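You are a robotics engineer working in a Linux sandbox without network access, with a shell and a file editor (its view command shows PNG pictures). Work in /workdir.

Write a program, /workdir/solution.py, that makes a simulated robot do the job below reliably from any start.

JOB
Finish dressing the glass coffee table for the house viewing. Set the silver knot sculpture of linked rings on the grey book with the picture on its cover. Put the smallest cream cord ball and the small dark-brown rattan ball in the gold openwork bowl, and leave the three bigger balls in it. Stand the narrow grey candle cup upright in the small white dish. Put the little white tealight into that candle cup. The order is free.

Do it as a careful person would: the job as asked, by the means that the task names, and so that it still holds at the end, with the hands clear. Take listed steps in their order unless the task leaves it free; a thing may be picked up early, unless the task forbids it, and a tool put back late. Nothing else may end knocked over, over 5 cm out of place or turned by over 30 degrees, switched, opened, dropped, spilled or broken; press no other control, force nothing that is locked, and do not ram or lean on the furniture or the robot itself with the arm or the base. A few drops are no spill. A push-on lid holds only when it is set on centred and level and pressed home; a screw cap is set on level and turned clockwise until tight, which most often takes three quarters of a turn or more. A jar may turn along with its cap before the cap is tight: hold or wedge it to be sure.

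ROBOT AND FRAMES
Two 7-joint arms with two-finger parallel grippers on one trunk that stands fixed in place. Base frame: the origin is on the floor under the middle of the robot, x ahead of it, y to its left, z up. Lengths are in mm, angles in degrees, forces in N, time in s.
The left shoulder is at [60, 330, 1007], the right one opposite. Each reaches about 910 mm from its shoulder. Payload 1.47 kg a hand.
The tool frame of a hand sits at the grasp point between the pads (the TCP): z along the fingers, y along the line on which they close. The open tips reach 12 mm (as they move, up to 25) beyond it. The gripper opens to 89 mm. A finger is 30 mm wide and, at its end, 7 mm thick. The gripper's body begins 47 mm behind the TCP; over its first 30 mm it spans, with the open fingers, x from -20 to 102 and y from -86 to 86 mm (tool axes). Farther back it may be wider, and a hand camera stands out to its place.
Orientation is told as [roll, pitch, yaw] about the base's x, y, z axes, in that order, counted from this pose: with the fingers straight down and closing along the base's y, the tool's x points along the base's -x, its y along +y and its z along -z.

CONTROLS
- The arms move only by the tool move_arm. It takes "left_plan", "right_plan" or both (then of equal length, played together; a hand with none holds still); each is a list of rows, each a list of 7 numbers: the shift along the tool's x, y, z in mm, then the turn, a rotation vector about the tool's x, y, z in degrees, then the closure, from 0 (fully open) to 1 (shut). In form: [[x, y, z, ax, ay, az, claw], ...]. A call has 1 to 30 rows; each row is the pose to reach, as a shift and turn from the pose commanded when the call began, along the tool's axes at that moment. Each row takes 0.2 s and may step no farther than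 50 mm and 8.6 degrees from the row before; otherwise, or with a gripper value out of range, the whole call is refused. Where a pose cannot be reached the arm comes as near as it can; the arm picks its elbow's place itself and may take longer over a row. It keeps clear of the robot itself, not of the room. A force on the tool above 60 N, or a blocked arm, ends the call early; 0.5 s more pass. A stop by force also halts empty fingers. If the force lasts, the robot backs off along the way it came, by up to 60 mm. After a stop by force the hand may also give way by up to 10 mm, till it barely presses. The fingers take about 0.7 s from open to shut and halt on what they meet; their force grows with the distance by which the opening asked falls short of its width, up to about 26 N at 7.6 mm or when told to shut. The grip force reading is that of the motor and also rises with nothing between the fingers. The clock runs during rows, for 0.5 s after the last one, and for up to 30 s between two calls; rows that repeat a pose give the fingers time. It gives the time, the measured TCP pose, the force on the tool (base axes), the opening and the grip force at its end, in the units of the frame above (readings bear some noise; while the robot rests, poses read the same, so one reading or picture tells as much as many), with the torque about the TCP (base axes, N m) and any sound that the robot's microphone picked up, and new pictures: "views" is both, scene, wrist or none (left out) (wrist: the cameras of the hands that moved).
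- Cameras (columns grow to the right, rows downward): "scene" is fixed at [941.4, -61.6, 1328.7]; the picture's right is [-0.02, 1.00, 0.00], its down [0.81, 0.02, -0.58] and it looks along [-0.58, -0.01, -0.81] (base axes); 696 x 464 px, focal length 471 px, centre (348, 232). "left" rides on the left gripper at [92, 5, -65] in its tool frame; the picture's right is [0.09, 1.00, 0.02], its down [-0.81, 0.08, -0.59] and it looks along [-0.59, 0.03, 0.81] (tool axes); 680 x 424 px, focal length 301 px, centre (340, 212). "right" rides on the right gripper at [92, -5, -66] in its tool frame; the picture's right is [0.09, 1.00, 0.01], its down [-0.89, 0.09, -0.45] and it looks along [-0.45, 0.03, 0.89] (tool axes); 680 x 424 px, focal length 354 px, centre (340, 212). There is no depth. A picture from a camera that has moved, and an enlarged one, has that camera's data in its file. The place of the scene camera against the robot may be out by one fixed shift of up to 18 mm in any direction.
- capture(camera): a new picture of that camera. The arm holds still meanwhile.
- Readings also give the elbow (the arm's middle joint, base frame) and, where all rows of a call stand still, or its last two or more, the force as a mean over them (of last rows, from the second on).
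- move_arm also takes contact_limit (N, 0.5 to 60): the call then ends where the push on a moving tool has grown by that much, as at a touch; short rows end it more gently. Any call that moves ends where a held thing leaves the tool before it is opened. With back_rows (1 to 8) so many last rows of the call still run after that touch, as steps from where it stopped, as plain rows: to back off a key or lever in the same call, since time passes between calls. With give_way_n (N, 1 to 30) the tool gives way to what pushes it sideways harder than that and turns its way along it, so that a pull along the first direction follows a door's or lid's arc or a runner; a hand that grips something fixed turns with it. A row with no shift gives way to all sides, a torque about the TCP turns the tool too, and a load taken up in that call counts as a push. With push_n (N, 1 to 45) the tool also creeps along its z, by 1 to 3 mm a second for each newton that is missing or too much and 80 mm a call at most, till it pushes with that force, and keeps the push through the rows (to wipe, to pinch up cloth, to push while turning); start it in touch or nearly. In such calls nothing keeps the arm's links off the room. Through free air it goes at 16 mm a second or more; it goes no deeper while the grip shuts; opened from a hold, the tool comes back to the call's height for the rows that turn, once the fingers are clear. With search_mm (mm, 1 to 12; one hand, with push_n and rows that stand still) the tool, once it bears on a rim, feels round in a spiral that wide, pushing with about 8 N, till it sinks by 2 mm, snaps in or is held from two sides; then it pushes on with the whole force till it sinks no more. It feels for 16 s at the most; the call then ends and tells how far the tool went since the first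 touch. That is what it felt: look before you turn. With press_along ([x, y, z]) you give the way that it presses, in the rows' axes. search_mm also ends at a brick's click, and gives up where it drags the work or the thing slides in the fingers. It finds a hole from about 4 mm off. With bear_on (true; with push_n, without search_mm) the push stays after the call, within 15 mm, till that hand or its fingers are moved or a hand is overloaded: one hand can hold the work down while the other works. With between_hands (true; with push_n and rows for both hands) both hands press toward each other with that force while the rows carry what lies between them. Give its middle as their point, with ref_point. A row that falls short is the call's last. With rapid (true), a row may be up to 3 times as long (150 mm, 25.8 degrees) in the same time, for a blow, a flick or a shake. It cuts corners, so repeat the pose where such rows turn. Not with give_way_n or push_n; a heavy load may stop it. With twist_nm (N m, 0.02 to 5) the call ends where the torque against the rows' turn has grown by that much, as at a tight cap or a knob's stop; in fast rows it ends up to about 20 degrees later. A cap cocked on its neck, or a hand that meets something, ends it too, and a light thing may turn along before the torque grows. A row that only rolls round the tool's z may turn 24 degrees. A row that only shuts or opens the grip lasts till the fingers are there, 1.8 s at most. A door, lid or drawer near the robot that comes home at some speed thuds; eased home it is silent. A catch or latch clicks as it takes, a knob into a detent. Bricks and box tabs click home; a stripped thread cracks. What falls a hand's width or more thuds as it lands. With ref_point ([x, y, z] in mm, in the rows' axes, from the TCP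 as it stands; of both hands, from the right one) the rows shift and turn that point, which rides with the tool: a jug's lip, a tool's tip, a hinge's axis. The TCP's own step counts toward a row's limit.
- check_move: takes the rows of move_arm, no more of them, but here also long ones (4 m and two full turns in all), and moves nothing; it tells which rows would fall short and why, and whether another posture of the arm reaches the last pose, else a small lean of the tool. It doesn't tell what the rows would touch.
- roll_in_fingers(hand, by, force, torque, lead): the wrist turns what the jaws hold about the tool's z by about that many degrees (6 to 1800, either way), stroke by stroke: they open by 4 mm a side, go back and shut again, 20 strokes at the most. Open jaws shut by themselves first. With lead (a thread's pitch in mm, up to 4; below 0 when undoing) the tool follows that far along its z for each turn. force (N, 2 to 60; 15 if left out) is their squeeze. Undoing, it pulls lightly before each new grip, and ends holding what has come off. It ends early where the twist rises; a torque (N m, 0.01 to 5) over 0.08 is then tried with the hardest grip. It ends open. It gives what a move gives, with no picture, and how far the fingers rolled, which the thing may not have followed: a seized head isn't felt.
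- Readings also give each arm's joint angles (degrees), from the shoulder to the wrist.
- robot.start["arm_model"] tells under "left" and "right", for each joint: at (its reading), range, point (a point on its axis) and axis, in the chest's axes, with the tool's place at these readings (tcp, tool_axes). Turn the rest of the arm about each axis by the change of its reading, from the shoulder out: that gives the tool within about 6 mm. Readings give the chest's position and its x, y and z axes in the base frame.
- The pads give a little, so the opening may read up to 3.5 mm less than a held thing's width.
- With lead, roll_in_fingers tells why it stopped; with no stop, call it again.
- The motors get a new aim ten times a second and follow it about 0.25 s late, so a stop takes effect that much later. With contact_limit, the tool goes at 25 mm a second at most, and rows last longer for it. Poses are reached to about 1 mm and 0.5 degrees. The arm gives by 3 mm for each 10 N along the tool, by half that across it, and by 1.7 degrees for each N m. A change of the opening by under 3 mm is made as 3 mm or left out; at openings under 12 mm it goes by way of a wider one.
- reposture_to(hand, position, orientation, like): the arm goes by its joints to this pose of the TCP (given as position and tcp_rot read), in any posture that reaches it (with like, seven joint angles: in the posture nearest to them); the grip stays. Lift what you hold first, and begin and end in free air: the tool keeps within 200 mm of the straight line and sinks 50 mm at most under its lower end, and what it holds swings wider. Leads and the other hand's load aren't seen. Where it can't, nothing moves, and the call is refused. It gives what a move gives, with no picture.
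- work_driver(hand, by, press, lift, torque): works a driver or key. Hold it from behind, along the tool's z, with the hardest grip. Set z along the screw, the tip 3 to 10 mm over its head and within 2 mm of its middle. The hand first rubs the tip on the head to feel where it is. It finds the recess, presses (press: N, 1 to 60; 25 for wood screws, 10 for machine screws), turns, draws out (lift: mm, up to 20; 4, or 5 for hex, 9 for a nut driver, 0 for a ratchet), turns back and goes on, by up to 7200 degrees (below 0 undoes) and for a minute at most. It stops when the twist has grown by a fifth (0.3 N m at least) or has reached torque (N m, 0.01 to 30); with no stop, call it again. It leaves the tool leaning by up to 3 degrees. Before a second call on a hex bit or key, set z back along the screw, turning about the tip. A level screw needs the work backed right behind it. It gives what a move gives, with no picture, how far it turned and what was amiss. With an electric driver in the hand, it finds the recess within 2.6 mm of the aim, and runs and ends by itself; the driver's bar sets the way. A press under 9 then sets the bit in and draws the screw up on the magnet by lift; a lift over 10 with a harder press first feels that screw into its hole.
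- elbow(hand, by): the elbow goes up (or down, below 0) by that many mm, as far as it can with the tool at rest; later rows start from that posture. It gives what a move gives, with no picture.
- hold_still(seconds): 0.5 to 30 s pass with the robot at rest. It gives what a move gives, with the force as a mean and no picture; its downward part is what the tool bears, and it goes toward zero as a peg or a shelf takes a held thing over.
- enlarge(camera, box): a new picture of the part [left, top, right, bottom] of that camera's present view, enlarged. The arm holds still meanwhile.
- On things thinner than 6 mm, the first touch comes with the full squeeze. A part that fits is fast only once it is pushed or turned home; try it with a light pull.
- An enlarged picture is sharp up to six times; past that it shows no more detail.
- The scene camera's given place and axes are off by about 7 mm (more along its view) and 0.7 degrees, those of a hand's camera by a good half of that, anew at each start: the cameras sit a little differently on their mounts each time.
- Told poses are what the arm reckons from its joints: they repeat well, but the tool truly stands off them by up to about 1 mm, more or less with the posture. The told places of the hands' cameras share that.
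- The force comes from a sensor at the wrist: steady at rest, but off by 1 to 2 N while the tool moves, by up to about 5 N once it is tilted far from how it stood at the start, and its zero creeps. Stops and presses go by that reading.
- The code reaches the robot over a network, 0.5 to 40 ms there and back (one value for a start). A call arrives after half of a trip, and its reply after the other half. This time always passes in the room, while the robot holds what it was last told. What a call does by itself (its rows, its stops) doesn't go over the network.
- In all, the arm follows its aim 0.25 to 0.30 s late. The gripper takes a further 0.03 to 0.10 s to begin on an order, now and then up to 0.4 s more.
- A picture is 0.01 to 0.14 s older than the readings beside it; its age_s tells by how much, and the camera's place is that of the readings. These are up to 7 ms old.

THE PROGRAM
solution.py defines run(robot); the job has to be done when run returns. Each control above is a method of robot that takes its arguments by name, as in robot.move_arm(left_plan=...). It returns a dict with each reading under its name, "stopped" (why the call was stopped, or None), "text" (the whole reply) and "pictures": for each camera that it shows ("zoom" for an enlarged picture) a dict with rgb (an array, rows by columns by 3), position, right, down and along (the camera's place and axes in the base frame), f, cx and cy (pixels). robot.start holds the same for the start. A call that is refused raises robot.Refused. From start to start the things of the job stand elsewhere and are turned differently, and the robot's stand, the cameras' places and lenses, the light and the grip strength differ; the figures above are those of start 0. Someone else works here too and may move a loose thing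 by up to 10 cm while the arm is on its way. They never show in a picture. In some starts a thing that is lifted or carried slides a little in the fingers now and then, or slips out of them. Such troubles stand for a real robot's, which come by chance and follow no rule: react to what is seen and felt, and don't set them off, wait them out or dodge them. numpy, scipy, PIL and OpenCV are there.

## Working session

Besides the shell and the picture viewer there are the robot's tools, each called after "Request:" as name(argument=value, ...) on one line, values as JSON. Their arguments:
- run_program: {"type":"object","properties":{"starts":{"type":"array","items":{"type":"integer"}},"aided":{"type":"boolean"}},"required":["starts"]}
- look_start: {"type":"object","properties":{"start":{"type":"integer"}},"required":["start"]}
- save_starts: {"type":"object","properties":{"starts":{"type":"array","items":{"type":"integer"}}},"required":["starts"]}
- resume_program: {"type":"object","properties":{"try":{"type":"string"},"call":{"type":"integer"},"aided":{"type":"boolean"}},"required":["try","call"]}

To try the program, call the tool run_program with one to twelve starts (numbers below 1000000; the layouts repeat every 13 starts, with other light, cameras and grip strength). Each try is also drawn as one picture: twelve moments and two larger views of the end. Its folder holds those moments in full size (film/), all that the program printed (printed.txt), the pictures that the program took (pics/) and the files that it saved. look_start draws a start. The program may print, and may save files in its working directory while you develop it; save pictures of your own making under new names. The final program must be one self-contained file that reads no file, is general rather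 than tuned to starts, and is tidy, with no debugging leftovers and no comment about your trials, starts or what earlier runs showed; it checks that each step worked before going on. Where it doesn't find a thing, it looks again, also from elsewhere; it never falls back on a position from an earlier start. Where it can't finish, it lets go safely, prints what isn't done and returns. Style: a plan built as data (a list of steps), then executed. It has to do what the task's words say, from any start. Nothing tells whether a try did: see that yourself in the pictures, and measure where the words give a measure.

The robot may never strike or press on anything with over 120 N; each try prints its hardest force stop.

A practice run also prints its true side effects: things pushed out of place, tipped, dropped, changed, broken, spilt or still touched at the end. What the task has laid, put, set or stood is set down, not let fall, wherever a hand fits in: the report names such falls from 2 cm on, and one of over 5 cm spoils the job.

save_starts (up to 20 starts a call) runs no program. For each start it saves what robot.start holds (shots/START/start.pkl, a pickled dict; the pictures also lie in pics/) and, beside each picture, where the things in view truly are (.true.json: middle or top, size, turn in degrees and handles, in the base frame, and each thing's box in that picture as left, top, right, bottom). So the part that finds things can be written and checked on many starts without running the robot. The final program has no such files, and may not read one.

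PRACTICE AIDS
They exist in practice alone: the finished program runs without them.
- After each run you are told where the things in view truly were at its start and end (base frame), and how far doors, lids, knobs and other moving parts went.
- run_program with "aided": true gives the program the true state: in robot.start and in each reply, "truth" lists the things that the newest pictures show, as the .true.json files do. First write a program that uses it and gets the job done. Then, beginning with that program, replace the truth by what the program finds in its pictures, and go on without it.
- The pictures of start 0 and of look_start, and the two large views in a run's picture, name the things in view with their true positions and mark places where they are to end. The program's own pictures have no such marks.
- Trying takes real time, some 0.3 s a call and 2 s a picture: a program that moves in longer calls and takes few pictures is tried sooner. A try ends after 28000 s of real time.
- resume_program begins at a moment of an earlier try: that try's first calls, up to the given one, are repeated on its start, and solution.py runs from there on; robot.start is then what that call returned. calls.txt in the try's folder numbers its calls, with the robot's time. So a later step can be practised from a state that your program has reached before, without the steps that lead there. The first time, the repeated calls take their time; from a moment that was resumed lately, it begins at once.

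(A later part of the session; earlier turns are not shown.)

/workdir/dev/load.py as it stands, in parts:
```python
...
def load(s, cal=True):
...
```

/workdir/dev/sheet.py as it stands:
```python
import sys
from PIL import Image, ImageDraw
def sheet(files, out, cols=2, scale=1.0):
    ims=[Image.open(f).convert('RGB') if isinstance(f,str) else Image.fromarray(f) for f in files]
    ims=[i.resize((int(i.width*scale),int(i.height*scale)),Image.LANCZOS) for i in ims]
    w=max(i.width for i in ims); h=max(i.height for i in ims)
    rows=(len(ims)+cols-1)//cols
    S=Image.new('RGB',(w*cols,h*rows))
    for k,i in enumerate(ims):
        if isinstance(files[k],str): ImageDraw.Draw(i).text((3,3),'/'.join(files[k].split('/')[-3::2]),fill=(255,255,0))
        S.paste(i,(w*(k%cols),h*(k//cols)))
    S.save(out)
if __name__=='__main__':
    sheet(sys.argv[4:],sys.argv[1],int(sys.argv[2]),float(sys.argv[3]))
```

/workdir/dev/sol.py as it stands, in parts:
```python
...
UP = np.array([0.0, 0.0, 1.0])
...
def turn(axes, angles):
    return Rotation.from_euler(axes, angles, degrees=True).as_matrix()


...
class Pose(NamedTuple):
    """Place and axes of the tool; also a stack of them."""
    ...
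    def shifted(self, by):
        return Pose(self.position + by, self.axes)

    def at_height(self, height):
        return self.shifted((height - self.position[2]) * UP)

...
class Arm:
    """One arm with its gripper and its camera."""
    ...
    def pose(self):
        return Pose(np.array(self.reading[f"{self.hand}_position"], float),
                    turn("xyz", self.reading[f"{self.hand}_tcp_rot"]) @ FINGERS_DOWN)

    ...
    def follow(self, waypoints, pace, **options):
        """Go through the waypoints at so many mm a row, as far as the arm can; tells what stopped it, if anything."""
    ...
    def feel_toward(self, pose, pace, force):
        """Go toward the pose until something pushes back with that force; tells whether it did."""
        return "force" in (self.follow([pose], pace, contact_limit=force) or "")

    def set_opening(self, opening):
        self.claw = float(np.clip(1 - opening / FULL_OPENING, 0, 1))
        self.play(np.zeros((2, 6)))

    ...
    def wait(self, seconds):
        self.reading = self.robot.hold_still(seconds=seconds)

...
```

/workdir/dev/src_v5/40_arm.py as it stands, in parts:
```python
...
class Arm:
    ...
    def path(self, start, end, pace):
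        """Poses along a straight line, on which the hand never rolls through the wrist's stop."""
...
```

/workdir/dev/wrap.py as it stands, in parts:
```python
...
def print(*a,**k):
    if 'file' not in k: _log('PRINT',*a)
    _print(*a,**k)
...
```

Request:
run_program(starts=[236,237,238,239,240,241,242,243,244,245,246,247])

```text
start 236: the program ran to its end; ended at 354 s after 230 calls; force stops 0; side effects: none; picture: runs/041_start236/film.png
truly, at the start (base frame, mm): knot sculpture middle [525.0, 264.0, 435.0], turned 174.0 degrees; grey design book middle [538.0, 71.0, 440.0], turned 85.0 degrees; small cotton cord ball middle [304.0, -71.0, 423.0], turned 84.0 degrees; openwork bowl top [487.0, -288.0, 421.0], turned -149.0 degrees; small rattan ball middle [682.0, -162.0, 422.0], turned 84.0 degrees; narrow candle cup middle [330.0, 251.0, 434.0], turned 75.0 degrees; trinket dish top [742.0, 178.0, 400.0], turned -77.0 degrees; tealight middle [347.0, 78.0, 400.0], turned -11.0 degrees; votive top [330.0, 251.0, 396.0], turned 75.0 degrees; medium cotton cord ball middle [525.0, -259.0, 466.0], turned -154.0 degrees; medium cotton cord ball middle [442.0, -273.0, 465.0], turned -147.0 degrees; openwork bowl middle [487.0, -288.0, 460.0], turned -149.0 degrees; medium twine ball middle [495.0, -335.0, 464.0], turned -152.0 degrees; grey design book cover middle [537.0, 72.0, 450.0], turned to -0.0 degrees (shut 0.0, open 175.0); black photo book cover middle [514.0, 51.0, 428.0], turned to -0.0 degrees (shut 0.0, open 175.0); black photo book middle [512.0, 51.0, 411.0], turned -95.0 degrees
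truly, at the end (base frame, mm): knot sculpture middle [539.0, 71.0, 494.0], turned -126.0 degrees; grey design book middle [538.0, 71.0, 440.0], turned 85.0 degrees; small cotton cord ball middle [429.0, -342.0, 469.0], turned 81.0 degrees; small rattan ball middle [567.0, -316.0, 483.0], turned 67.0 degrees; narrow candle cup middle [741.0, 179.0, 441.0], turned 42.0 degrees; medium twine ball middle [500.0, -340.0, 465.0], turned -139.0 degrees; medium cotton cord ball middle [443.0, -272.0, 464.0], turned -142.0 degrees; openwork bowl middle [484.0, -295.0, 460.0], turned -147.0 degrees; medium cotton cord ball middle [524.0, -260.0, 467.0], turned -156.0 degrees
truly, parts that move: grey design book cover turns from 0 (shut) to 175 (open) degrees: -0 at the start, -0 to -0 on the way, -0 at the end; black photo book cover turns from 0 (shut) to 175 (open) degrees: -0 at the start, -0 to -0 on the way, -0 at the end

start 237: the program ran to its end; ended at 450 s after 288 calls; force stops 0; side effects: none; picture: runs/041_start237/film.png
truly, at the start (base frame, mm): knot sculpture middle [510.0, -250.0, 426.0], turned -175.0 degrees; grey design book middle [486.0, -17.0, 430.0], turned -98.0 degrees; small cotton cord ball middle [682.0, -50.0, 416.0], turned 170.0 degrees; small rattan ball middle [310.0, 53.0, 415.0], turned -104.0 degrees; narrow candle cup middle [704.0, -224.0, 428.0], turned -86.0 degrees; trinket dish top [306.0, -184.0, 393.0], turned 85.0 degrees; tealight middle [718.0, -135.0, 393.0], turned -23.0 degrees; votive top [704.0, -224.0, 389.0], turned -86.0 degrees; grey design book cover middle [488.0, -18.0, 439.0], turned to -0.0 degrees (shut 0.0, open 175.0); trinket dish middle [306.0, -184.0, 396.0], turned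 85.0 degrees; medium cotton cord ball middle [517.0, 336.0, 460.0], turned 170.0 degrees; black photo book cover middle [507.0, -17.0, 419.0], turned to -0.0 degrees (shut 0.0, open 175.0); medium twine ball middle [447.0, 291.0, 458.0], turned 173.0 degrees; black photo book middle [508.0, -17.0, 403.0], turned 82.0 degrees; openwork bowl middle [468.0, 334.0, 455.0], turned 176.0 degrees; medium cotton cord ball middle [440.0, 374.0, 459.0], turned 178.0 degrees
truly, at the end (base frame, mm): knot sculpture middle [485.0, -16.0, 481.0], turned -80.0 degrees; grey design book middle [486.0, -17.0, 430.0], turned -98.0 degrees; small cotton cord ball middle [514.0, 262.0, 475.0], turned -91.0 degrees; small rattan ball middle [386.0, 330.0, 471.0], turned -42.0 degrees; narrow candle cup middle [307.0, -184.0, 435.0], turned -42.0 degrees; trinket dish top [306.0, -184.0, 393.0], turned 85.0 degrees; tealight middle [309.0, -188.0, 404.0], turned -16.0 degrees; votive top [307.0, -184.0, 396.0], turned -42.0 degrees; medium cotton cord ball middle [441.0, 375.0, 459.0], turned 178.0 degrees; openwork bowl middle [468.0, 334.0, 455.0], turned 176.0 degrees; medium cotton cord ball middle [517.0, 336.0, 460.0], turned 169.0 degrees; medium twine ball middle [446.0, 292.0, 458.0], turned 172.0 degrees
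truly, parts that move: grey design book cover turns from 0 (shut) to 175 (open) degrees: -0 at the start, -0 to -0 on the way, -0 at the end; black photo book cover turns from 0 (shut) to 175 (open) degrees: -0 at the start, -0 to -0 on the way, -0 at the end
put the tealight into the cup: the tealight is not where it was

start 238: the program ran to its end; ended at 395 s after 259 calls; force stops 0; side effects: none; picture: runs/041_start238/film.png
truly, at the start (base frame, mm): knot sculpture middle [478.0, -313.0, 442.0], turned -2.0 degrees; grey design book middle [475.0, -87.0, 447.0], turned -83.0 degrees; small cotton cord ball middle [664.0, 42.0, 428.0], turned -91.0 degrees; small rattan ball middle [300.0, 14.0, 427.0], turned 9.0 degrees; narrow candle cup middle [664.0, -253.0, 440.0], turned 80.0 degrees; trinket dish top [271.0, -167.0, 405.0], turned -92.0 degrees; tealight middle [674.0, -146.0, 406.0], turned 18.0 degrees; votive top [664.0, -253.0, 402.0], turned 80.0 degrees; medium twine ball middle [493.0, 225.0, 470.0], turned -119.0 degrees; medium cotton cord ball middle [476.0, 306.0, 472.0], turned -121.0 degrees; openwork bowl middle [460.0, 260.0, 466.0], turned -116.0 degrees; grey design book cover middle [477.0, -87.0, 457.0], turned to -0.0 degrees (shut 0.0, open 175.0); medium cotton cord ball middle [414.0, 249.0, 471.0], turned -114.0 degrees
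truly, at the end (base frame, mm): knot sculpture middle [474.0, -88.0, 503.0], turned 107.0 degrees; grey design book middle [475.0, -87.0, 447.0], turned -83.0 degrees; small cotton cord ball middle [436.0, 182.0, 484.0], turned -170.0 degrees; openwork bowl top [460.0, 260.0, 426.0], turned -116.0 degrees; small rattan ball middle [543.0, 278.0, 486.0], turned 70.0 degrees; narrow candle cup middle [268.0, -163.0, 447.0], turned 111.0 degrees; trinket dish top [271.0, -167.0, 405.0], turned -92.0 degrees; votive top [268.0, -163.0, 409.0], turned 111.0 degrees; medium cotton cord ball middle [476.0, 306.0, 472.0], turned -122.0 degrees; medium cotton cord ball middle [413.0, 250.0, 471.0], turned -115.0 degrees; openwork bowl middle [460.0, 260.0, 466.0], turned -116.0 degrees; medium twine ball middle [493.0, 225.0, 470.0], turned -119.0 degrees
truly, parts that move: grey design book cover turns from 0 (shut) to 175 (open) degrees: -0 at the start, -0 to -0 on the way, -0 at the end; black photo book cover turns from 0 (shut) to 175 (open) degrees: -0 at the start, -0 to -0 on the way, -0 at the end

start 239: the program ran to its end; ended at 406 s after 262 calls; force stops 0; side effects: none; picture: runs/041_start239/film.png
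truly, at the start (base frame, mm): knot sculpture middle [495.0, -246.0, 431.0], turned 1.0 degrees; grey design book middle [476.0, -50.0, 436.0], turned -85.0 degrees; small cotton cord ball middle [663.0, 58.0, 420.0], turned 174.0 degrees; small rattan ball middle [290.0, 62.0, 419.0], turned 173.0 degrees; narrow candle cup middle [680.0, -137.0, 431.0], turned -72.0 degrees; trinket dish top [290.0, -190.0, 397.0], turned -81.0 degrees; tealight middle [688.0, -30.0, 397.0], turned 78.0 degrees; votive top [680.0, -137.0, 393.0], turned -72.0 degrees; grey design book cover middle [477.0, -50.0, 445.0], turned to -0.0 degrees (shut 0.0, open 175.0); black photo book cover middle [489.0, -28.0, 424.0], turned to -0.0 degrees (shut 0.0, open 175.0); medium twine ball middle [471.0, 273.0, 462.0], turned -138.0 degrees; medium cotton cord ball middle [483.0, 355.0, 463.0], turned -141.0 degrees; black photo book middle [491.0, -28.0, 407.0], turned 94.0 degrees; trinket dish middle [290.0, -190.0, 400.0], turned -81.0 degrees; openwork bowl middle [452.0, 317.0, 458.0], turned -135.0 degrees; medium cotton cord ball middle [404.0, 322.0, 462.0], turned -133.0 degrees
truly, at the end (base frame, mm): knot sculpture middle [474.0, -51.0, 489.0], turned 104.0 degrees; grey design book middle [476.0, -50.0, 436.0], turned -85.0 degrees; small cotton cord ball middle [418.0, 397.0, 478.0], turned -58.0 degrees; small rattan ball middle [533.0, 310.0, 476.0], turned -139.0 degrees; narrow candle cup middle [291.0, -190.0, 438.0], turned -22.0 degrees; trinket dish top [290.0, -190.0, 397.0], turned -81.0 degrees; votive top [291.0, -190.0, 400.0], turned -22.0 degrees; medium cotton cord ball middle [481.0, 360.0, 463.0], turned -148.0 degrees; medium cotton cord ball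 middle [401.0, 326.0, 463.0], turned -131.0 degrees; openwork bowl middle [450.0, 323.0, 458.0], turned -136.0 degrees; medium twine ball middle [468.0, 278.0, 462.0], turned -139.0 degrees
truly, parts that move: grey design book cover turns from 0 (shut) to 175 (open) degrees: -0 at the start, -0 to -0 on the way, -0 at the end; black photo book cover turns from 0 (shut) to 175 (open) degrees: -0 at the start, -0 to -0 on the way, -0 at the end

start 240: the program ran to its end; ended at 487 s after 320 calls; force stops 0; side effects: none; picture: runs/041_start240/film.png
truly, at the start (base frame, mm): knot sculpture middle [530.0, -289.0, 448.0], turned -4.0 degrees; grey design book middle [522.0, -93.0, 453.0], turned -81.0 degrees; small cotton cord ball middle [740.0, 58.0, 437.0], turned -94.0 degrees; small rattan ball middle [296.0, 29.0, 436.0], turned 142.0 degrees; narrow candle cup middle [724.0, -281.0, 448.0], turned -17.0 degrees; trinket dish top [311.0, -85.0, 413.0], turned -106.0 degrees; tealight middle [706.0, -184.0, 414.0], turned -161.0 degrees; votive top [724.0, -281.0, 410.0], turned -17.0 degrees; medium cotton cord ball middle [535.0, 250.0, 480.0], turned 65.0 degrees; medium cotton cord ball middle [591.0, 313.0, 479.0], turned 72.0 degrees; openwork bowl middle [546.0, 297.0, 474.0], turned 70.0 degrees; grey design book cover middle [524.0, -93.0, 462.0], turned to -0.0 degrees (shut 0.0, open 175.0); medium twine ball middle [510.0, 328.0, 478.0], turned 67.0 degrees; black photo book cover middle [514.0, -86.0, 441.0], turned to -0.0 degrees (shut 0.0, open 175.0); glass coffee table middle [530.0, 95.0, 210.0], turned -94.0 degrees; black photo book middle [516.0, -86.0, 424.0], turned 89.0 degrees
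truly, at the end (base frame, mm): knot sculpture middle [521.0, -93.0, 505.0], turned 98.0 degrees; grey design book middle [522.0, -93.0, 453.0], turned -81.0 degrees; small cotton cord ball middle [607.0, 240.0, 493.0], turned -99.0 degrees; small rattan ball middle [467.0, 270.0, 493.0], turned -145.0 degrees; narrow candle cup middle [312.0, -85.0, 455.0], turned 13.0 degrees; trinket dish top [311.0, -85.0, 413.0], turned -106.0 degrees; tealight middle [311.0, -90.0, 425.0], turned -131.0 degrees; votive top [312.0, -85.0, 417.0], turned 13.0 degrees; medium twine ball middle [512.0, 327.0, 478.0], turned 67.0 degrees; openwork bowl middle [548.0, 295.0, 474.0], turned 70.0 degrees; medium cotton cord ball middle [593.0, 311.0, 479.0], turned 73.0 degrees; medium cotton cord ball middle [535.0, 247.0, 481.0], turned 55.0 degrees
truly, parts that move: grey design book cover turns from 0 (shut) to 175 (open) degrees: -0 at the start, -0 to -0 on the way, -0 at the end; black photo book cover turns from 0 (shut) to 175 (open) degrees: -0 at the start, -0 to -0 on the way, -0 at the end
stand the candle cup in the dish: the candle cup is not where it was

start 241: the program ran to its end; ended at 452 s after 297 calls; force stops 0; side effects: none; picture: runs/041_start241/film.png
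truly, at the start (base frame, mm): knot sculpture middle [465.0, -263.0, 423.0], turned -7.0 degrees; grey design book middle [475.0, -64.0, 428.0], turned -93.0 degrees; small cotton cord ball middle [676.0, 66.0, 409.0], turned -96.0 degrees; openwork bowl top [498.0, 327.0, 407.0], turned 132.0 degrees; small rattan ball middle [309.0, 159.0, 408.0], turned -96.0 degrees; narrow candle cup middle [634.0, -280.0, 420.0], turned -97.0 degrees; trinket dish top [274.0, -44.0, 386.0], turned 6.0 degrees; tealight middle [639.0, -58.0, 387.0], turned -72.0 degrees; votive top [634.0, -280.0, 383.0], turned -97.0 degrees; medium cotton cord ball middle [533.0, 296.0, 451.0], turned 127.0 degrees; grey design book cover middle [476.0, -64.0, 438.0], turned to -0.0 degrees (shut 0.0, open 175.0); openwork bowl middle [498.0, 327.0, 445.0], turned 132.0 degrees; medium twine ball middle [455.0, 311.0, 449.0], turned 129.0 degrees; medium cotton cord ball middle [505.0, 373.0, 450.0], turned 134.0 degrees; black photo book cover middle [480.0, -40.0, 416.0], turned to -0.0 degrees (shut 0.0, open 175.0); black photo book middle [481.0, -40.0, 398.0], turned 93.0 degrees
truly, at the end (base frame, mm): knot sculpture middle [476.0, -66.0, 483.0], turned 106.0 degrees; grey design book middle [475.0, -64.0, 428.0], turned -93.0 degrees; small cotton cord ball middle [482.0, 247.0, 465.0], turned 166.0 degrees; openwork bowl top [498.0, 327.0, 407.0], turned 132.0 degrees; small rattan ball middle [572.0, 355.0, 462.0], turned -62.0 degrees; narrow candle cup middle [273.0, -45.0, 427.0], turned -60.0 degrees; trinket dish top [274.0, -44.0, 386.0], turned 6.0 degrees; tealight middle [272.0, -42.0, 397.0], turned -47.0 degrees; votive top [273.0, -45.0, 390.0], turned -60.0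 degrees; medium cotton cord ball middle [505.0, 373.0, 450.0], turned 135.0 degrees; medium twine ball middle [455.0, 311.0, 450.0], turned 128.0 degrees; openwork bowl middle [498.0, 327.0, 445.0], turned 132.0 degrees; medium cotton cord ball middle [533.0, 296.0, 450.0], turned 127.0 degrees
truly, parts that move: grey design book cover turns from 0 (shut) to 175 (open) degrees: -0 at the start, -0 to -0 on the way, -0 at the end; black photo book cover turns from 0 (shut) to 175 (open) degrees: -0 at the start, -0 to -0 on the way, -0 at the end
stand the candle cup in the dish: the right arm was stopped (stopped in row 5 (right hand): the held thing left the tool; the commanded pose is now the measured one)

start 242: the program ran to its end; ended at 439 s after 289 calls; force stops 0; side effects: none; picture: runs/041_start242/film.png
truly, at the start (base frame, mm): knot sculpture middle [534.0, -301.0, 435.0], turned 2.0 degrees; grey design book middle [510.0, -108.0, 440.0], turned -162.0 degrees; small cotton cord ball middle [712.0, -60.0, 424.0], turned -65.0 degrees; small rattan ball middle [262.0, 10.0, 423.0], turned 100.0 degrees; narrow candle cup middle [707.0, -290.0, 435.0], turned -88.0 degrees; trinket dish top [309.0, -202.0, 401.0], turned 77.0 degrees; tealight middle [724.0, -198.0, 401.0], turned 83.0 degrees; votive top [707.0, -290.0, 397.0], turned -88.0 degrees; grey design book cover middle [511.0, -109.0, 450.0], turned to -0.0 degrees (shut 0.0, open 175.0); black photo book cover middle [522.0, -92.0, 428.0], turned to -0.0 degrees (shut 0.0, open 175.0); black photo book middle [523.0, -94.0, 411.0], turned 9.0 degrees; medium cotton cord ball middle [516.0, 213.0, 466.0], turned 11.0 degrees; trinket dish middle [309.0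, -202.0, 404.0], turned 77.0 degrees; openwork bowl middle [480.0, 245.0, 462.0], turned 9.0 degrees
truly, at the end (base frame, mm): knot sculpture middle [510.0, -107.0, 493.0], turned 48.0 degrees; grey design book middle [510.0, -108.0, 440.0], turned -162.0 degrees; small cotton cord ball middle [459.0, 166.0, 480.0], turned -6.0 degrees; small rattan ball middle [558.0, 269.0, 479.0], turned 175.0 degrees; narrow candle cup middle [309.0, -200.0, 442.0], turned -58.0 degrees; trinket dish top [309.0, -202.0, 401.0], turned 77.0 degrees; votive top [309.0, -200.0, 404.0], turned -58.0 degrees; medium twine ball middle [491.0, 292.0, 466.0], turned 4.0 degrees; medium cotton cord ball middle [432.0, 234.0, 468.0], turned -1.0 degrees; openwork bowl middle [480.0, 245.0, 462.0], turned 9.0 degrees; medium cotton cord ball middle [514.0, 213.0, 466.0], turned 9.0 degrees
truly, parts that move: grey design book cover turns from 0 (shut) to 175 (open) degrees: -0 at the start, -0 to -0 on the way, -0 at the end; black photo book cover turns from 0 (shut) to 175 (open) degrees: -0 at the start, -0 to -0 on the way, -0 at the end
put the tealight into the cup: the tealight is not where it was

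start 243: the program ran to its end; ended at 399 s after 259 calls; force stops 0; side effects: none; picture: runs/041_start243/film.png
truly, at the start (base frame, mm): knot sculpture middle [394.0, -315.0, 435.0], turned 6.0 degrees; grey design book middle [486.0, -77.0, 440.0], turned 81.0 degrees; small cotton cord ball middle [656.0, 43.0, 422.0], turned -47.0 degrees; small rattan ball middle [249.0, 4.0, 421.0], turned 57.0 degrees; narrow candle cup middle [668.0, -296.0, 433.0], turned -147.0 degrees; trinket dish top [265.0, -167.0, 399.0], turned -85.0 degrees; tealight middle [665.0, -154.0, 399.0], turned 105.0 degrees; votive top [668.0, -296.0, 395.0], turned -147.0 degrees; medium cotton cord ball middle [398.0, 230.0, 466.0], turned 69.0 degrees; grey design book cover middle [484.0, -76.0, 450.0], turned to -0.0 degrees (shut 0.0, open 175.0); medium cotton cord ball middle [450.0, 298.0, 464.0], turned 77.0 degrees; openwork bowl middle [406.0, 278.0, 460.0], turned 75.0 degrees; medium twine ball middle [368.0, 307.0, 464.0], turned 71.0 degrees; black photo book cover middle [473.0, -93.0, 427.0], turned to -0.0 degrees (shut 0.0, open 175.0); glass coffee table middle [436.0, 74.0, 201.0], turned -84.0 degrees; black photo book middle [475.0, -94.0, 410.0], turned 81.0 degrees
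truly, at the end (base frame, mm): knot sculpture middle [485.0, -76.0, 495.0], turned 100.0 degrees; grey design book middle [486.0, -77.0, 440.0], turned 81.0 degrees; small cotton cord ball middle [327.0, 246.0, 479.0], turned -13.0 degrees; openwork bowl top [404.0, 277.0, 420.0], turned 75.0 degrees; small rattan ball middle [470.0, 227.0, 478.0], turned 86.0 degrees; narrow candle cup middle [266.0, -166.0, 441.0], turned -108.0 degrees; trinket dish top [265.0, -167.0, 399.0], turned -85.0 degrees; votive top [266.0, -166.0, 402.0], turned -108.0 degrees; medium twine ball middle [367.0, 307.0, 464.0], turned 71.0 degrees; medium cotton cord ball middle [449.0, 297.0, 465.0], turned 78.0 degrees; openwork bowl middle [404.0, 277.0, 460.0], turned 75.0 degrees; medium cotton cord ball middle [397.0, 229.0, 466.0], turned 73.0 degrees
truly, parts that move: grey design book cover turns from 0 (shut) to 175 (open) degrees: -0 at the start, -0 to -0 on the way, -0 at the end; black photo book cover turns from 0 (shut) to 175 (open) degrees: -0 at the start, -0 to -0 on the way, -0 at the end

start 244: the program ran to its end; ended at 430 s after 292 calls; force stops 0; side effects: none; picture: runs/041_start244/film.png
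truly, at the start (base frame, mm): knot sculpture middle [560.0, -289.0, 432.0], turned -143.0 degrees; grey design book middle [508.0, -83.0, 437.0], turned -168.0 degrees; small cotton cord ball middle [702.0, 25.0, 422.0], turned 62.0 degrees; small rattan ball middle [308.0, 1.0, 421.0], turned 167.0 degrees; narrow candle cup middle [738.0, -150.0, 434.0], turned -143.0 degrees; trinket dish top [333.0, -179.0, 399.0], turned -121.0 degrees; tealight middle [705.0, -60.0, 399.0], turned -1.0 degrees; votive top [738.0, -150.0, 395.0], turned -143.0 degrees; medium cotton cord ball middle [490.0, 278.0, 466.0], turned 174.0 degrees; medium twine ball middle [423.0, 228.0, 465.0], turned 176.0 degrees; openwork bowl middle [441.0, 272.0, 461.0], turned 180.0 degrees; medium cotton cord ball middle [410.0, 310.0, 465.0], turned -178.0 degrees; grey design book cover middle [509.0, -85.0, 446.0], turned to -0.0 degrees (shut 0.0, open 175.0); glass coffee table middle [494.0, 92.0, 201.0], turned -83.0 degrees; black photo book cover middle [522.0, -89.0, 425.0], turned to -0.0 degrees (shut 0.0, open 175.0)
truly, at the end (base frame, mm): knot sculpture middle [507.0, -82.0, 488.0], turned -139.0 degrees; grey design book middle [508.0, -83.0, 437.0], turned -168.0 degrees; small cotton cord ball middle [493.0, 204.0, 482.0], turned 12.0 degrees; small rattan ball middle [358.0, 261.0, 478.0], turned -141.0 degrees; narrow candle cup middle [330.0, -179.0, 441.0], turned -144.0 degrees; trinket dish top [333.0, -179.0, 399.0], turned -121.0 degrees; tealight middle [331.0, -181.0, 410.0], turned 2.0 degrees; votive top [330.0, -179.0, 402.0], turned -144.0 degrees; medium cotton cord ball middle [410.0, 311.0, 465.0], turned -177.0 degrees; medium cotton cord ball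 middle [490.0, 278.0, 467.0], turned 176.0 degrees; openwork bowl middle [441.0, 272.0, 461.0], turned 180.0 degrees; medium twine ball middle [423.0, 228.0, 465.0], turned 177.0 degrees
truly, parts that move: grey design book cover turns from 0 (shut) to 175 (open) degrees: -0 at the start, -0 to -0 on the way, -0 at the end; black photo book cover turns from 0 (shut) to 175 (open) degrees: -0 at the start, -0 to -0 on the way, -0 at the end

start 245: the program ran to its end; ended at 489 s after 326 calls; force stops 0; side effects: none; picture: runs/041_start245/film.png
truly, at the start (base frame, mm): knot sculpture middle [496.0, -241.0, 436.0], turned 0.0 degrees; grey design book middle [478.0, -40.0, 441.0], turned -97.0 degrees; small cotton cord ball middle [683.0, 93.0, 423.0], turned -36.0 degrees; small rattan ball middle [259.0, 48.0, 422.0], turned 115.0 degrees; narrow candle cup middle [670.0, -236.0, 434.0], turned -90.0 degrees; trinket dish top [267.0, -94.0, 399.0], turned -179.0 degrees; tealight middle [683.0, -21.0, 400.0], turned 153.0 degrees; votive top [670.0, -236.0, 396.0], turned -90.0 degrees; grey design book cover middle [480.0, -40.0, 450.0], turned to -0.0 degrees (shut 0.0, open 175.0); black photo book cover middle [485.0, -21.0, 428.0], turned to -0.0 degrees (shut 0.0, open 175.0); black photo book middle [487.0, -21.0, 411.0], turned 89.0 degrees; medium cotton cord ball middle [485.0, 312.0, 465.0], turned 4.0 degrees; trinket dish middle [267.0, -94.0, 403.0], turned -179.0 degrees
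truly, at the end (base frame, mm): knot sculpture middle [479.0, -40.0, 495.0], turned -77.0 degrees; grey design book middle [478.0, -40.0, 441.0], turned -97.0 degrees; small cotton cord ball middle [399.0, 413.0, 481.0], turned 117.0 degrees; small rattan ball middle [533.0, 362.0, 479.0], turned 173.0 degrees; narrow candle cup middle [266.0, -94.0, 441.0], turned -60.0 degrees; trinket dish top [267.0, -94.0, 399.0], turned -179.0 degrees; votive top [266.0, -94.0, 403.0], turned -60.0 degrees; medium twine ball middle [469.0, 392.0, 464.0], turned -1.0 degrees; medium cotton cord ball middle [405.0, 340.0, 466.0], turned -1.0 degrees; openwork bowl middle [453.0, 348.0, 460.0], turned 2.0 degrees; medium cotton cord ball middle [485.0, 311.0, 465.0], turned 5.0 degrees
truly, parts that move: grey design book cover turns from 0 (shut) to 175 (open) degrees: -0 at the start, -0 to -0 on the way, -0 at the end; black photo book cover turns from 0 (shut) to 175 (open) degrees: -0 at the start, -0 to -0 on the way, -0 at the end
stand the candle cup in the dish: the candle cup is not where it was
set the knot on the grey book: the right arm was stopped (stopped in row 4 (right hand): the held thing left the tool; the commanded pose is now the measured one)

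start 246: the program ran to its end; ended at 423 s after 265 calls; force stops 0; side effects: none; picture: runs/041_start246/film.png
truly, at the start (base frame, mm): knot sculpture middle [470.0, -206.0, 425.0], turned 167.0 degrees; grey design book middle [501.0, 17.0, 430.0], turned -95.0 degrees; small cotton cord ball middle [684.0, 105.0, 415.0], turned -94.0 degrees; small rattan ball middle [312.0, 183.0, 414.0], turned -94.0 degrees; narrow candle cup middle [667.0, -218.0, 426.0], turned -31.0 degrees; trinket dish top [273.0, 39.0, 392.0], turned 162.0 degrees; tealight middle [666.0, 17.0, 392.0], turned 126.0 degrees; votive top [667.0, -218.0, 388.0], turned -31.0 degrees; medium cotton cord ball middle [496.0, 300.0, 459.0], turned 90.0 degrees; medium twine ball middle [440.0, 361.0, 457.0], turned 92.0 degrees; openwork bowl middle [486.0, 348.0, 454.0], turned 96.0 degrees; medium cotton cord ball middle [521.0, 382.0, 458.0], turned 98.0 degrees; grey design book cover middle [503.0, 17.0, 439.0], turned to -0.0 degrees (shut 0.0, open 175.0); glass coffee table middle [480.0, 143.0, 195.0], turned -94.0 degrees; black photo book cover middle [488.0, 1.0, 418.0], turned to -0.0 degrees (shut 0.0, open 175.0); trinket dish middle [273.0, 39.0, 395.0], turned 162.0 degrees
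truly, at the end (base frame, mm): knot sculpture middle [501.0, 18.0, 482.0], turned 115.0 degrees; grey design book middle [501.0, 17.0, 430.0], turned -95.0 degrees; small cotton cord ball middle [563.0, 320.0, 473.0], turned -99.0 degrees; small rattan ball middle [421.0, 288.0, 472.0], turned 37.0 degrees; narrow candle cup middle [274.0, 40.0, 434.0], turned 19.0 degrees; trinket dish top [273.0, 39.0, 392.0], turned 162.0 degrees; votive top [274.0, 40.0, 395.0], turned 19.0 degrees; medium twine ball middle [438.0, 359.0, 457.0], turned 92.0 degrees; medium cotton cord ball middle [519.0, 379.0, 458.0], turned 97.0 degrees; openwork bowl middle [484.0, 345.0, 454.0], turned 95.0 degrees; medium cotton cord ball middle [493.0, 296.0, 459.0], turned 84.0 degrees
truly, parts that move: grey design book cover turns from 0 (shut) to 175 (open) degrees: -0 at the start, -0 to -0 on the way, -0 at the end; black photo book cover turns from 0 (shut) to 175 (open) degrees: -0 at the start, -0 to -0 on the way, -0 at the end

start 247: the program ran to its end; ended at 350 s after 227 calls; force stops 0; side effects: none; picture: runs/041_start247/film.png
truly, at the start (base frame, mm): knot sculpture middle [464.0, 248.0, 427.0], turned 180.0 degrees; grey design book middle [465.0, 34.0, 431.0], turned -91.0 degrees; small cotton cord ball middle [282.0, -62.0, 415.0], turned 100.0 degrees; small rattan ball middle [667.0, -151.0, 414.0], turned 90.0 degrees; narrow candle cup middle [280.0, 156.0, 426.0], turned -166.0 degrees; trinket dish top [684.0, 161.0, 391.0], turned -170.0 degrees; tealight middle [313.0, 49.0, 391.0], turned -97.0 degrees; medium cotton cord ball middle [540.0, -285.0, 460.0], turned -162.0 degrees; openwork bowl middle [497.0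, -310.0, 454.0], turned -156.0 degrees; medium cotton cord ball middle [452.0, -287.0, 459.0], turned -154.0 degrees; medium twine ball middle [498.0, -359.0, 458.0], turned -159.0 degrees; trinket dish middle [684.0, 161.0, 395.0], turned -170.0 degrees; grey design book cover middle [466.0, 34.0, 441.0], turned to -0.0 degrees (shut 0.0, open 175.0)
truly, at the end (base frame, mm): knot sculpture middle [465.0, 34.0, 486.0], turned -122.0 degrees; grey design book middle [465.0, 34.0, 431.0], turned -91.0 degrees; small cotton cord ball middle [495.0, -225.0, 474.0], turned 138.0 degrees; small rattan ball middle [573.0, -354.0, 475.0], turned 58.0 degrees; narrow candle cup middle [685.0, 161.0, 434.0], turned -96.0 degrees; trinket dish top [684.0, 161.0, 391.0], turned -170.0 degrees; votive top [685.0, 161.0, 395.0], turned -96.0 degrees; medium twine ball middle [498.0, -359.0, 458.0], turned -160.0 degrees; medium cotton cord ball middle [452.0, -288.0, 459.0], turned -154.0 degrees; openwork bowl middle [497.0, -310.0, 454.0], turned -156.0 degrees; medium cotton cord ball middle [541.0, -285.0, 460.0], turned -168.0 degrees
truly, parts that move: grey design book cover turns from 0 (shut) to 175 (open) degrees: -0 at the start, -0 to -0 on the way, -0 at the end; black photo book cover turns from 0 (shut) to 175 (open) degrees: -0 at the start, -0 to -0 on the way, -0 at the end
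```

```bash
cd /workdir && cat > dev/t35.py <<'EOF'
import sys,glob,os,cv2,numpy as np
sys.path.insert(0,'/workdir/dev')
from sheet import sheet
ims=[]
for s in sys.argv[2:]:
    d=f'/workdir/runs/{sys.argv[1]}_start{s}'
    F=sorted(glob.glob(d+'/pics/*.png'),key=lambda f:int(os.path.basename(f).split('_')[0]))
    k=-11-(9 if s=='245' else 0)
    for f in (F[k],F[k+2]):
        im=cv2.imread(f)[...,::-1].copy(); cv2.putText(im,s+' '+os.path.basename(f)[:3],(8,34),0,1.1,(255,255,0),2); ims.append(im)
sheet(ims,'/workdir/dev/a.png',4,0.55)
EOF
python3 dev/t35.py 041 236 238 239 242 243 245 246 247; grep -il "thud" runs/041_*/*.txt; cat runs/041_start245/printed.txt
```

```text
stand the candle cup in the dish: the candle cup is not where it was
set the knot on the grey book: the right arm was stopped (stopped in row 4 (right hand): the held thing left the tool; the commanded pose is now the measured one)
```

View /workdir/dev/a.png

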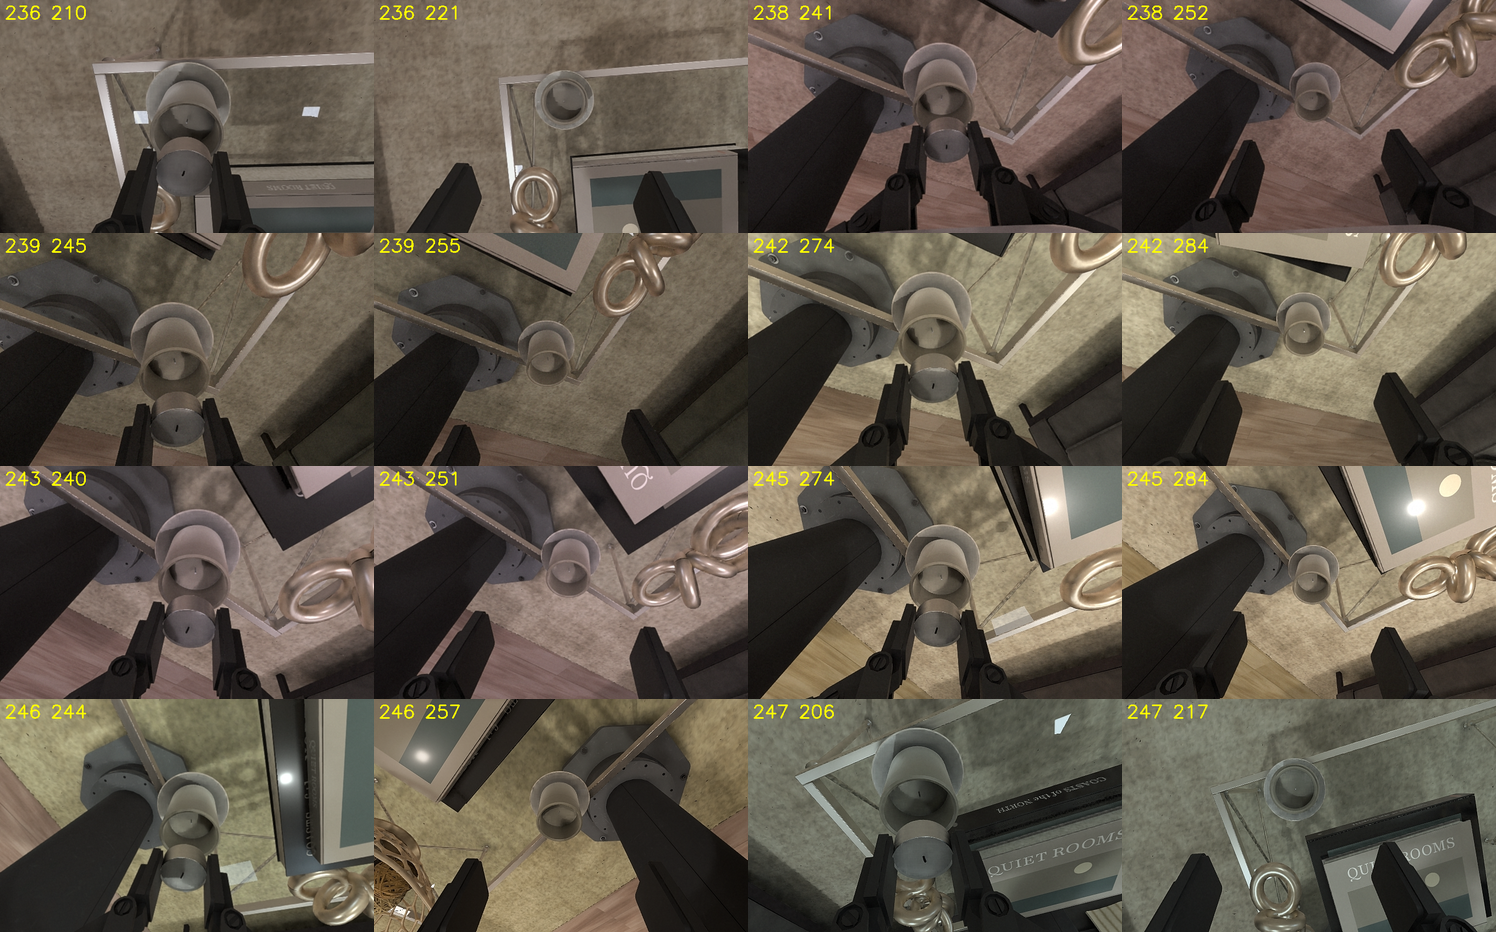

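View /workdir/runs/041_start245/film.png

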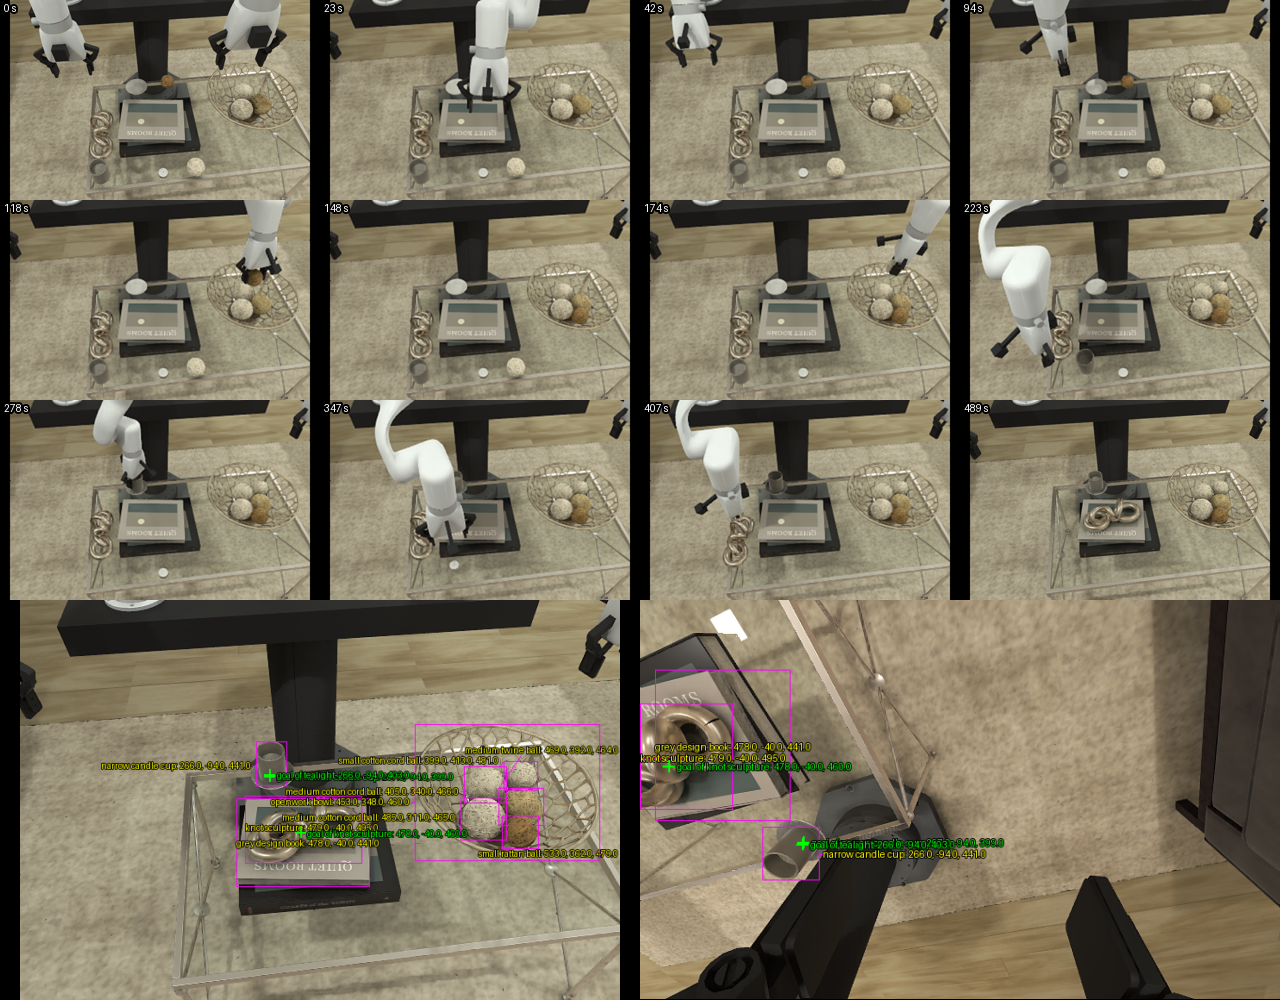

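```bash
cd /workdir && cat > dev/t36.py <<'EOF'
import sys,glob,os,cv2,json,numpy as np
sys.path.insert(0,'/workdir/dev')
from sheet import sheet
ims=[]
F=sorted(glob.glob('/workdir/runs/041_start245/pics/*.png'),key=lambda f:int(os.path.basename(f).split('_')[0]))
for f in F[-16:-3][:12]:
    im=cv2.imread(f)[...,::-1].copy(); cv2.putText(im,os.path.basename(f)[:3],(8,34),0,1.1,(255,255,0),2); ims.append(im)
    print(os.path.basename(f),json.load(open(f[:-4]+'.json'))['position'])
sheet(ims,'/workdir/dev/a.png',4,0.55)
EOF
python3 dev/t36.py; sed -n 255,290p runs/041_start245/calls.txt | paste - - - -
```

```text
293_right.png [559.7, -318.2, 660.8]
296_right.png [559.8, -316.8, 591.3]
302_right.png [559.8, -317.5, 534.6]
311_right.png [572.0, -335.6, 790.2]
314_right.png [540.6, -227.7, 809.9]
317_right.png [520.6, -124.4, 790.5]
320_right.png [585.5, -96.8, 669.3]
324_right.png [520.9, -4.2, 687.7]
327_right.png [451.4, 79.9, 669.3]
332_right.png [530.1, -152.8, 661.6]
335_right.png [531.2, -154.0, 593.1]
342_right.png [530.5, -155.2, 535.2]
255 391.1 s move_arm	256 392.1 s hold_still	257 392.1 s capture	258 394.0 s move_arm
259 395.0 s hold_still	260 395.0 s capture	261 396.5 s move_arm	262 397.9 s move_arm
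263 401.4 s move_arm	264 402.5 s move_arm	265 403.5 s hold_still	266 403.5 s capture
267 404.9 s move_arm	268 406.6 s move_arm	269 407.5 s move_arm	270 408.4 s move_arm
271 409.9 s move_arm	272 411.2 s move_arm	273 412.2 s hold_still	274 412.2 s capture
275 414.9 s move_arm	276 415.9 s hold_still	277 415.9 s capture	278 418.8 s move_arm
279 419.8 s hold_still	280 419.8 s capture	281 424.3 s move_arm	282 425.3 s hold_still
283 425.3 s capture	284 428.1 s move_arm	285 429.1 s hold_still	286 429.1 s capture
287 432.0 s move_arm	288 433.0 s hold_still	289 433.0 s capture	290 435.3 s move_arm
```

View /workdir/dev/a.png

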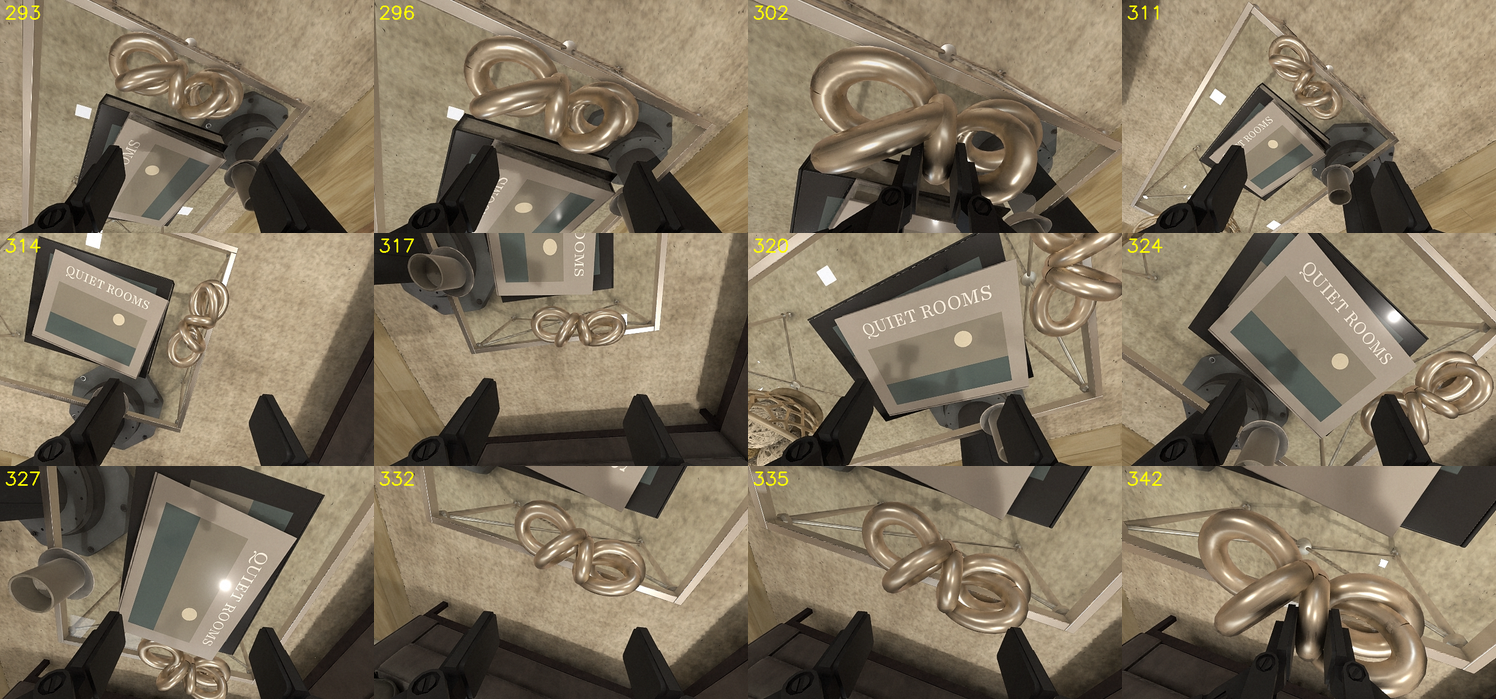

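```bash
cd /workdir && cat > dev/t_knot.py <<'EOF'


def run(robot):
    np.set_printoptions(precision=1, suppress=True)
    a=Arm(robot,'right'); a.claw=1.0; g=a.pose
    def kn(): return [t for t in a.reading['truth'] if t['name']=='knot sculpture'][0]
    def say(tag):
        t=kn(); print(tag,'w',a.opening,'F',a.reading['right_finger_force'],'Fz',a.reading['right_contact_force'][2],'T',a.reading['right_ft_torque'],(np.array(t['centre'])-a.pose.position)@a.pose.axes,'tilt',t['tilt'],(a.reading['stopped'] or '')[:60])
    a.wait(0.5); t0=kn(); say('gripped')
    for i in range(5):
        a.follow([a.pose.shifted(12*UP)],4); say(' up12')
        a.follow([g.shifted(130*UP)],25); say(' up130')
        if a.is_gripping:
            a.follow([g.shifted(10*UP)],25); a.feel_toward(g.shifted(-3*UP),1,8)
        a.set_opening(32); a.follow([a.pose.at_height(g.position[2]+70)],25)
        t=kn(); R=turn('z',t['yaw']-t0['yaw']); g=Pose(np.array(t['centre'])+R@(g.position-t0['centre']),R@g.axes); t0=t
        a.follow([g.shifted(50*UP)],25); a.feel_toward(g,4,12); a.set_opening(0); a.wait(0.5); say('gripped')
EOF
cat dev/sol.py dev/t_knot.py > solution.py
```

```text
(no output)
```

Request:
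resume_program(try="041_start245", call=266, aided=true)

```text
start 245: the program ran to its end; ended at 490 s after 51 calls; force stops 0; side effects: knot is still touched; picture: runs/042_start245/film.png
truly, at the start (base frame, mm): knot sculpture middle [496.0, -241.0, 436.0], turned 0.0 degrees; grey design book middle [478.0, -40.0, 441.0], turned -97.0 degrees; small cotton cord ball middle [683.0, 93.0, 423.0], turned -36.0 degrees; small rattan ball middle [259.0, 48.0, 422.0], turned 115.0 degrees; narrow candle cup middle [670.0, -236.0, 434.0], turned -90.0 degrees; trinket dish top [267.0, -94.0, 399.0], turned -179.0 degrees; tealight middle [683.0, -21.0, 400.0], turned 153.0 degrees; votive top [670.0, -236.0, 396.0], turned -90.0 degrees; grey design book cover middle [480.0, -40.0, 450.0], turned to -0.0 degrees (shut 0.0, open 175.0); black photo book cover middle [485.0, -21.0, 428.0], turned to -0.0 degrees (shut 0.0, open 175.0); black photo book middle [487.0, -21.0, 411.0], turned 89.0 degrees; medium cotton cord ball middle [485.0, 312.0, 465.0], turned 4.0 degrees; trinket dish middle [267.0, -94.0, 403.0], turned -179.0 degrees
truly, at the end (base frame, mm): knot sculpture middle [512.0, -236.0, 436.0], turned 4.0 degrees; grey design book middle [478.0, -40.0, 441.0], turned -97.0 degrees; small cotton cord ball middle [399.0, 413.0, 481.0], turned 117.0 degrees; small rattan ball middle [533.0, 362.0, 479.0], turned 173.0 degrees; narrow candle cup middle [266.0, -94.0, 441.0], turned -60.0 degrees; trinket dish top [267.0, -94.0, 399.0], turned -179.0 degrees; tealight middle [263.0, -90.0, 411.0], turned 172.0 degrees; votive top [266.0, -94.0, 403.0], turned -60.0 degrees; grey design book cover middle [480.0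, -40.0, 450.0], turned to -0.0 degrees (shut 0.0, open 175.0); black photo book cover middle [485.0, -21.0, 428.0], turned to -0.0 degrees (shut 0.0, open 175.0); black photo book middle [487.0, -21.0, 411.0], turned 89.0 degrees; trinket dish middle [267.0, -94.0, 403.0], turned -179.0 degrees; medium twine ball middle [469.0, 392.0, 464.0], turned -1.0 degrees; medium cotton cord ball middle [405.0, 340.0, 466.0], turned -1.0 degrees; openwork bowl middle [453.0, 348.0, 460.0], turned 2.0 degrees; medium cotton cord ball middle [485.0, 311.0, 465.0], turned 5.0 degrees
truly, parts that move: grey design book cover turns from 0 (shut) to 175 (open) degrees: -0 at the start, -0 to -0 on the way, -0 at the end; black photo book cover turns from 0 (shut) to 175 (open) degrees: -0 at the start, -0 to -0 on the way, -0 at the end
gripped w 21.2 F 28.2 Fz 0.1 T [0.07, -0.18, 0.04] [-0.4 11.4 37.9] tilt 0 
 up12 w 21.2 F 27.9 Fz -9.9 T [0.13, -0.08, 0.0] [ 0.6 11.5 37.7] tilt 0 
 up130 w 21.2 F 27.7 Fz -9.6 T [0.08, -0.09, 0.01] [ 0.5  9.7 48.1] tilt 3 
gripped w 21.2 F 27.6 Fz 0.0 T [0.05, 0.11, 0.02] [ 0.1 11.1 37.8] tilt 0 
 up12 w 21.2 F 27.7 Fz -9.8 T [0.08, -0.1, 0.02] [-0.1 10.5 37.6] tilt 0 
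 up130 w 21.2 F 27.7 Fz -9.6 T [0.03, -0.08, 0.02] [ 0.4 11.1 37.9] tilt 0 
gripped w 21.2 F 28.2 Fz 0.6 T [-0.12, 0.02, 0.01] [-0.6 11.3 37.9] tilt 0 
 up12 w 21.2 F 28.1 Fz -10.3 T [0.05, -0.11, 0.02] [-0.9 10.8 38.3] tilt 0 
 up130 w 21.2 F 27.9 Fz -9.4 T [0.1, -0.08, 0.01] [-1.2 11.  37.5] tilt 0 
gripped w 21.2 F 28.0 Fz 0.6 T [-0.06, 0.13, -0.01] [ 0.1 10.6 37.7] tilt 0 
 up12 w 21.2 F 27.8 Fz -10.7 T [0.1, -0.08, 0.01] [ 0.1 10.9 38.3] tilt 0 
 up130 w 21.2 F 28.2 Fz -9.8 T [0.07, -0.09, 0.01] [-0.2 10.5 38.3] tilt 0 
gripped w 21.2 F 28.3 Fz 0.1 T [-0.1, -0.01, -0.01] [-0.6 11.4 37.2] tilt 0 
 up12 w 21.2 F 28.1 Fz -10.3 T [0.05, -0.17, 0.02] [-0.3 11.3 37.2] tilt 0 
 up130 w 21.2 F 28.0 Fz -9.4 T [0.06, -0.05, 0.01] [-0.3 10.5 44.4] tilt 0 
gripped w 21.2 F 28.0 Fz 0.2 T [0.14, -0.11, 0.05] [-0.4 10.7 37.6] tilt 0
```

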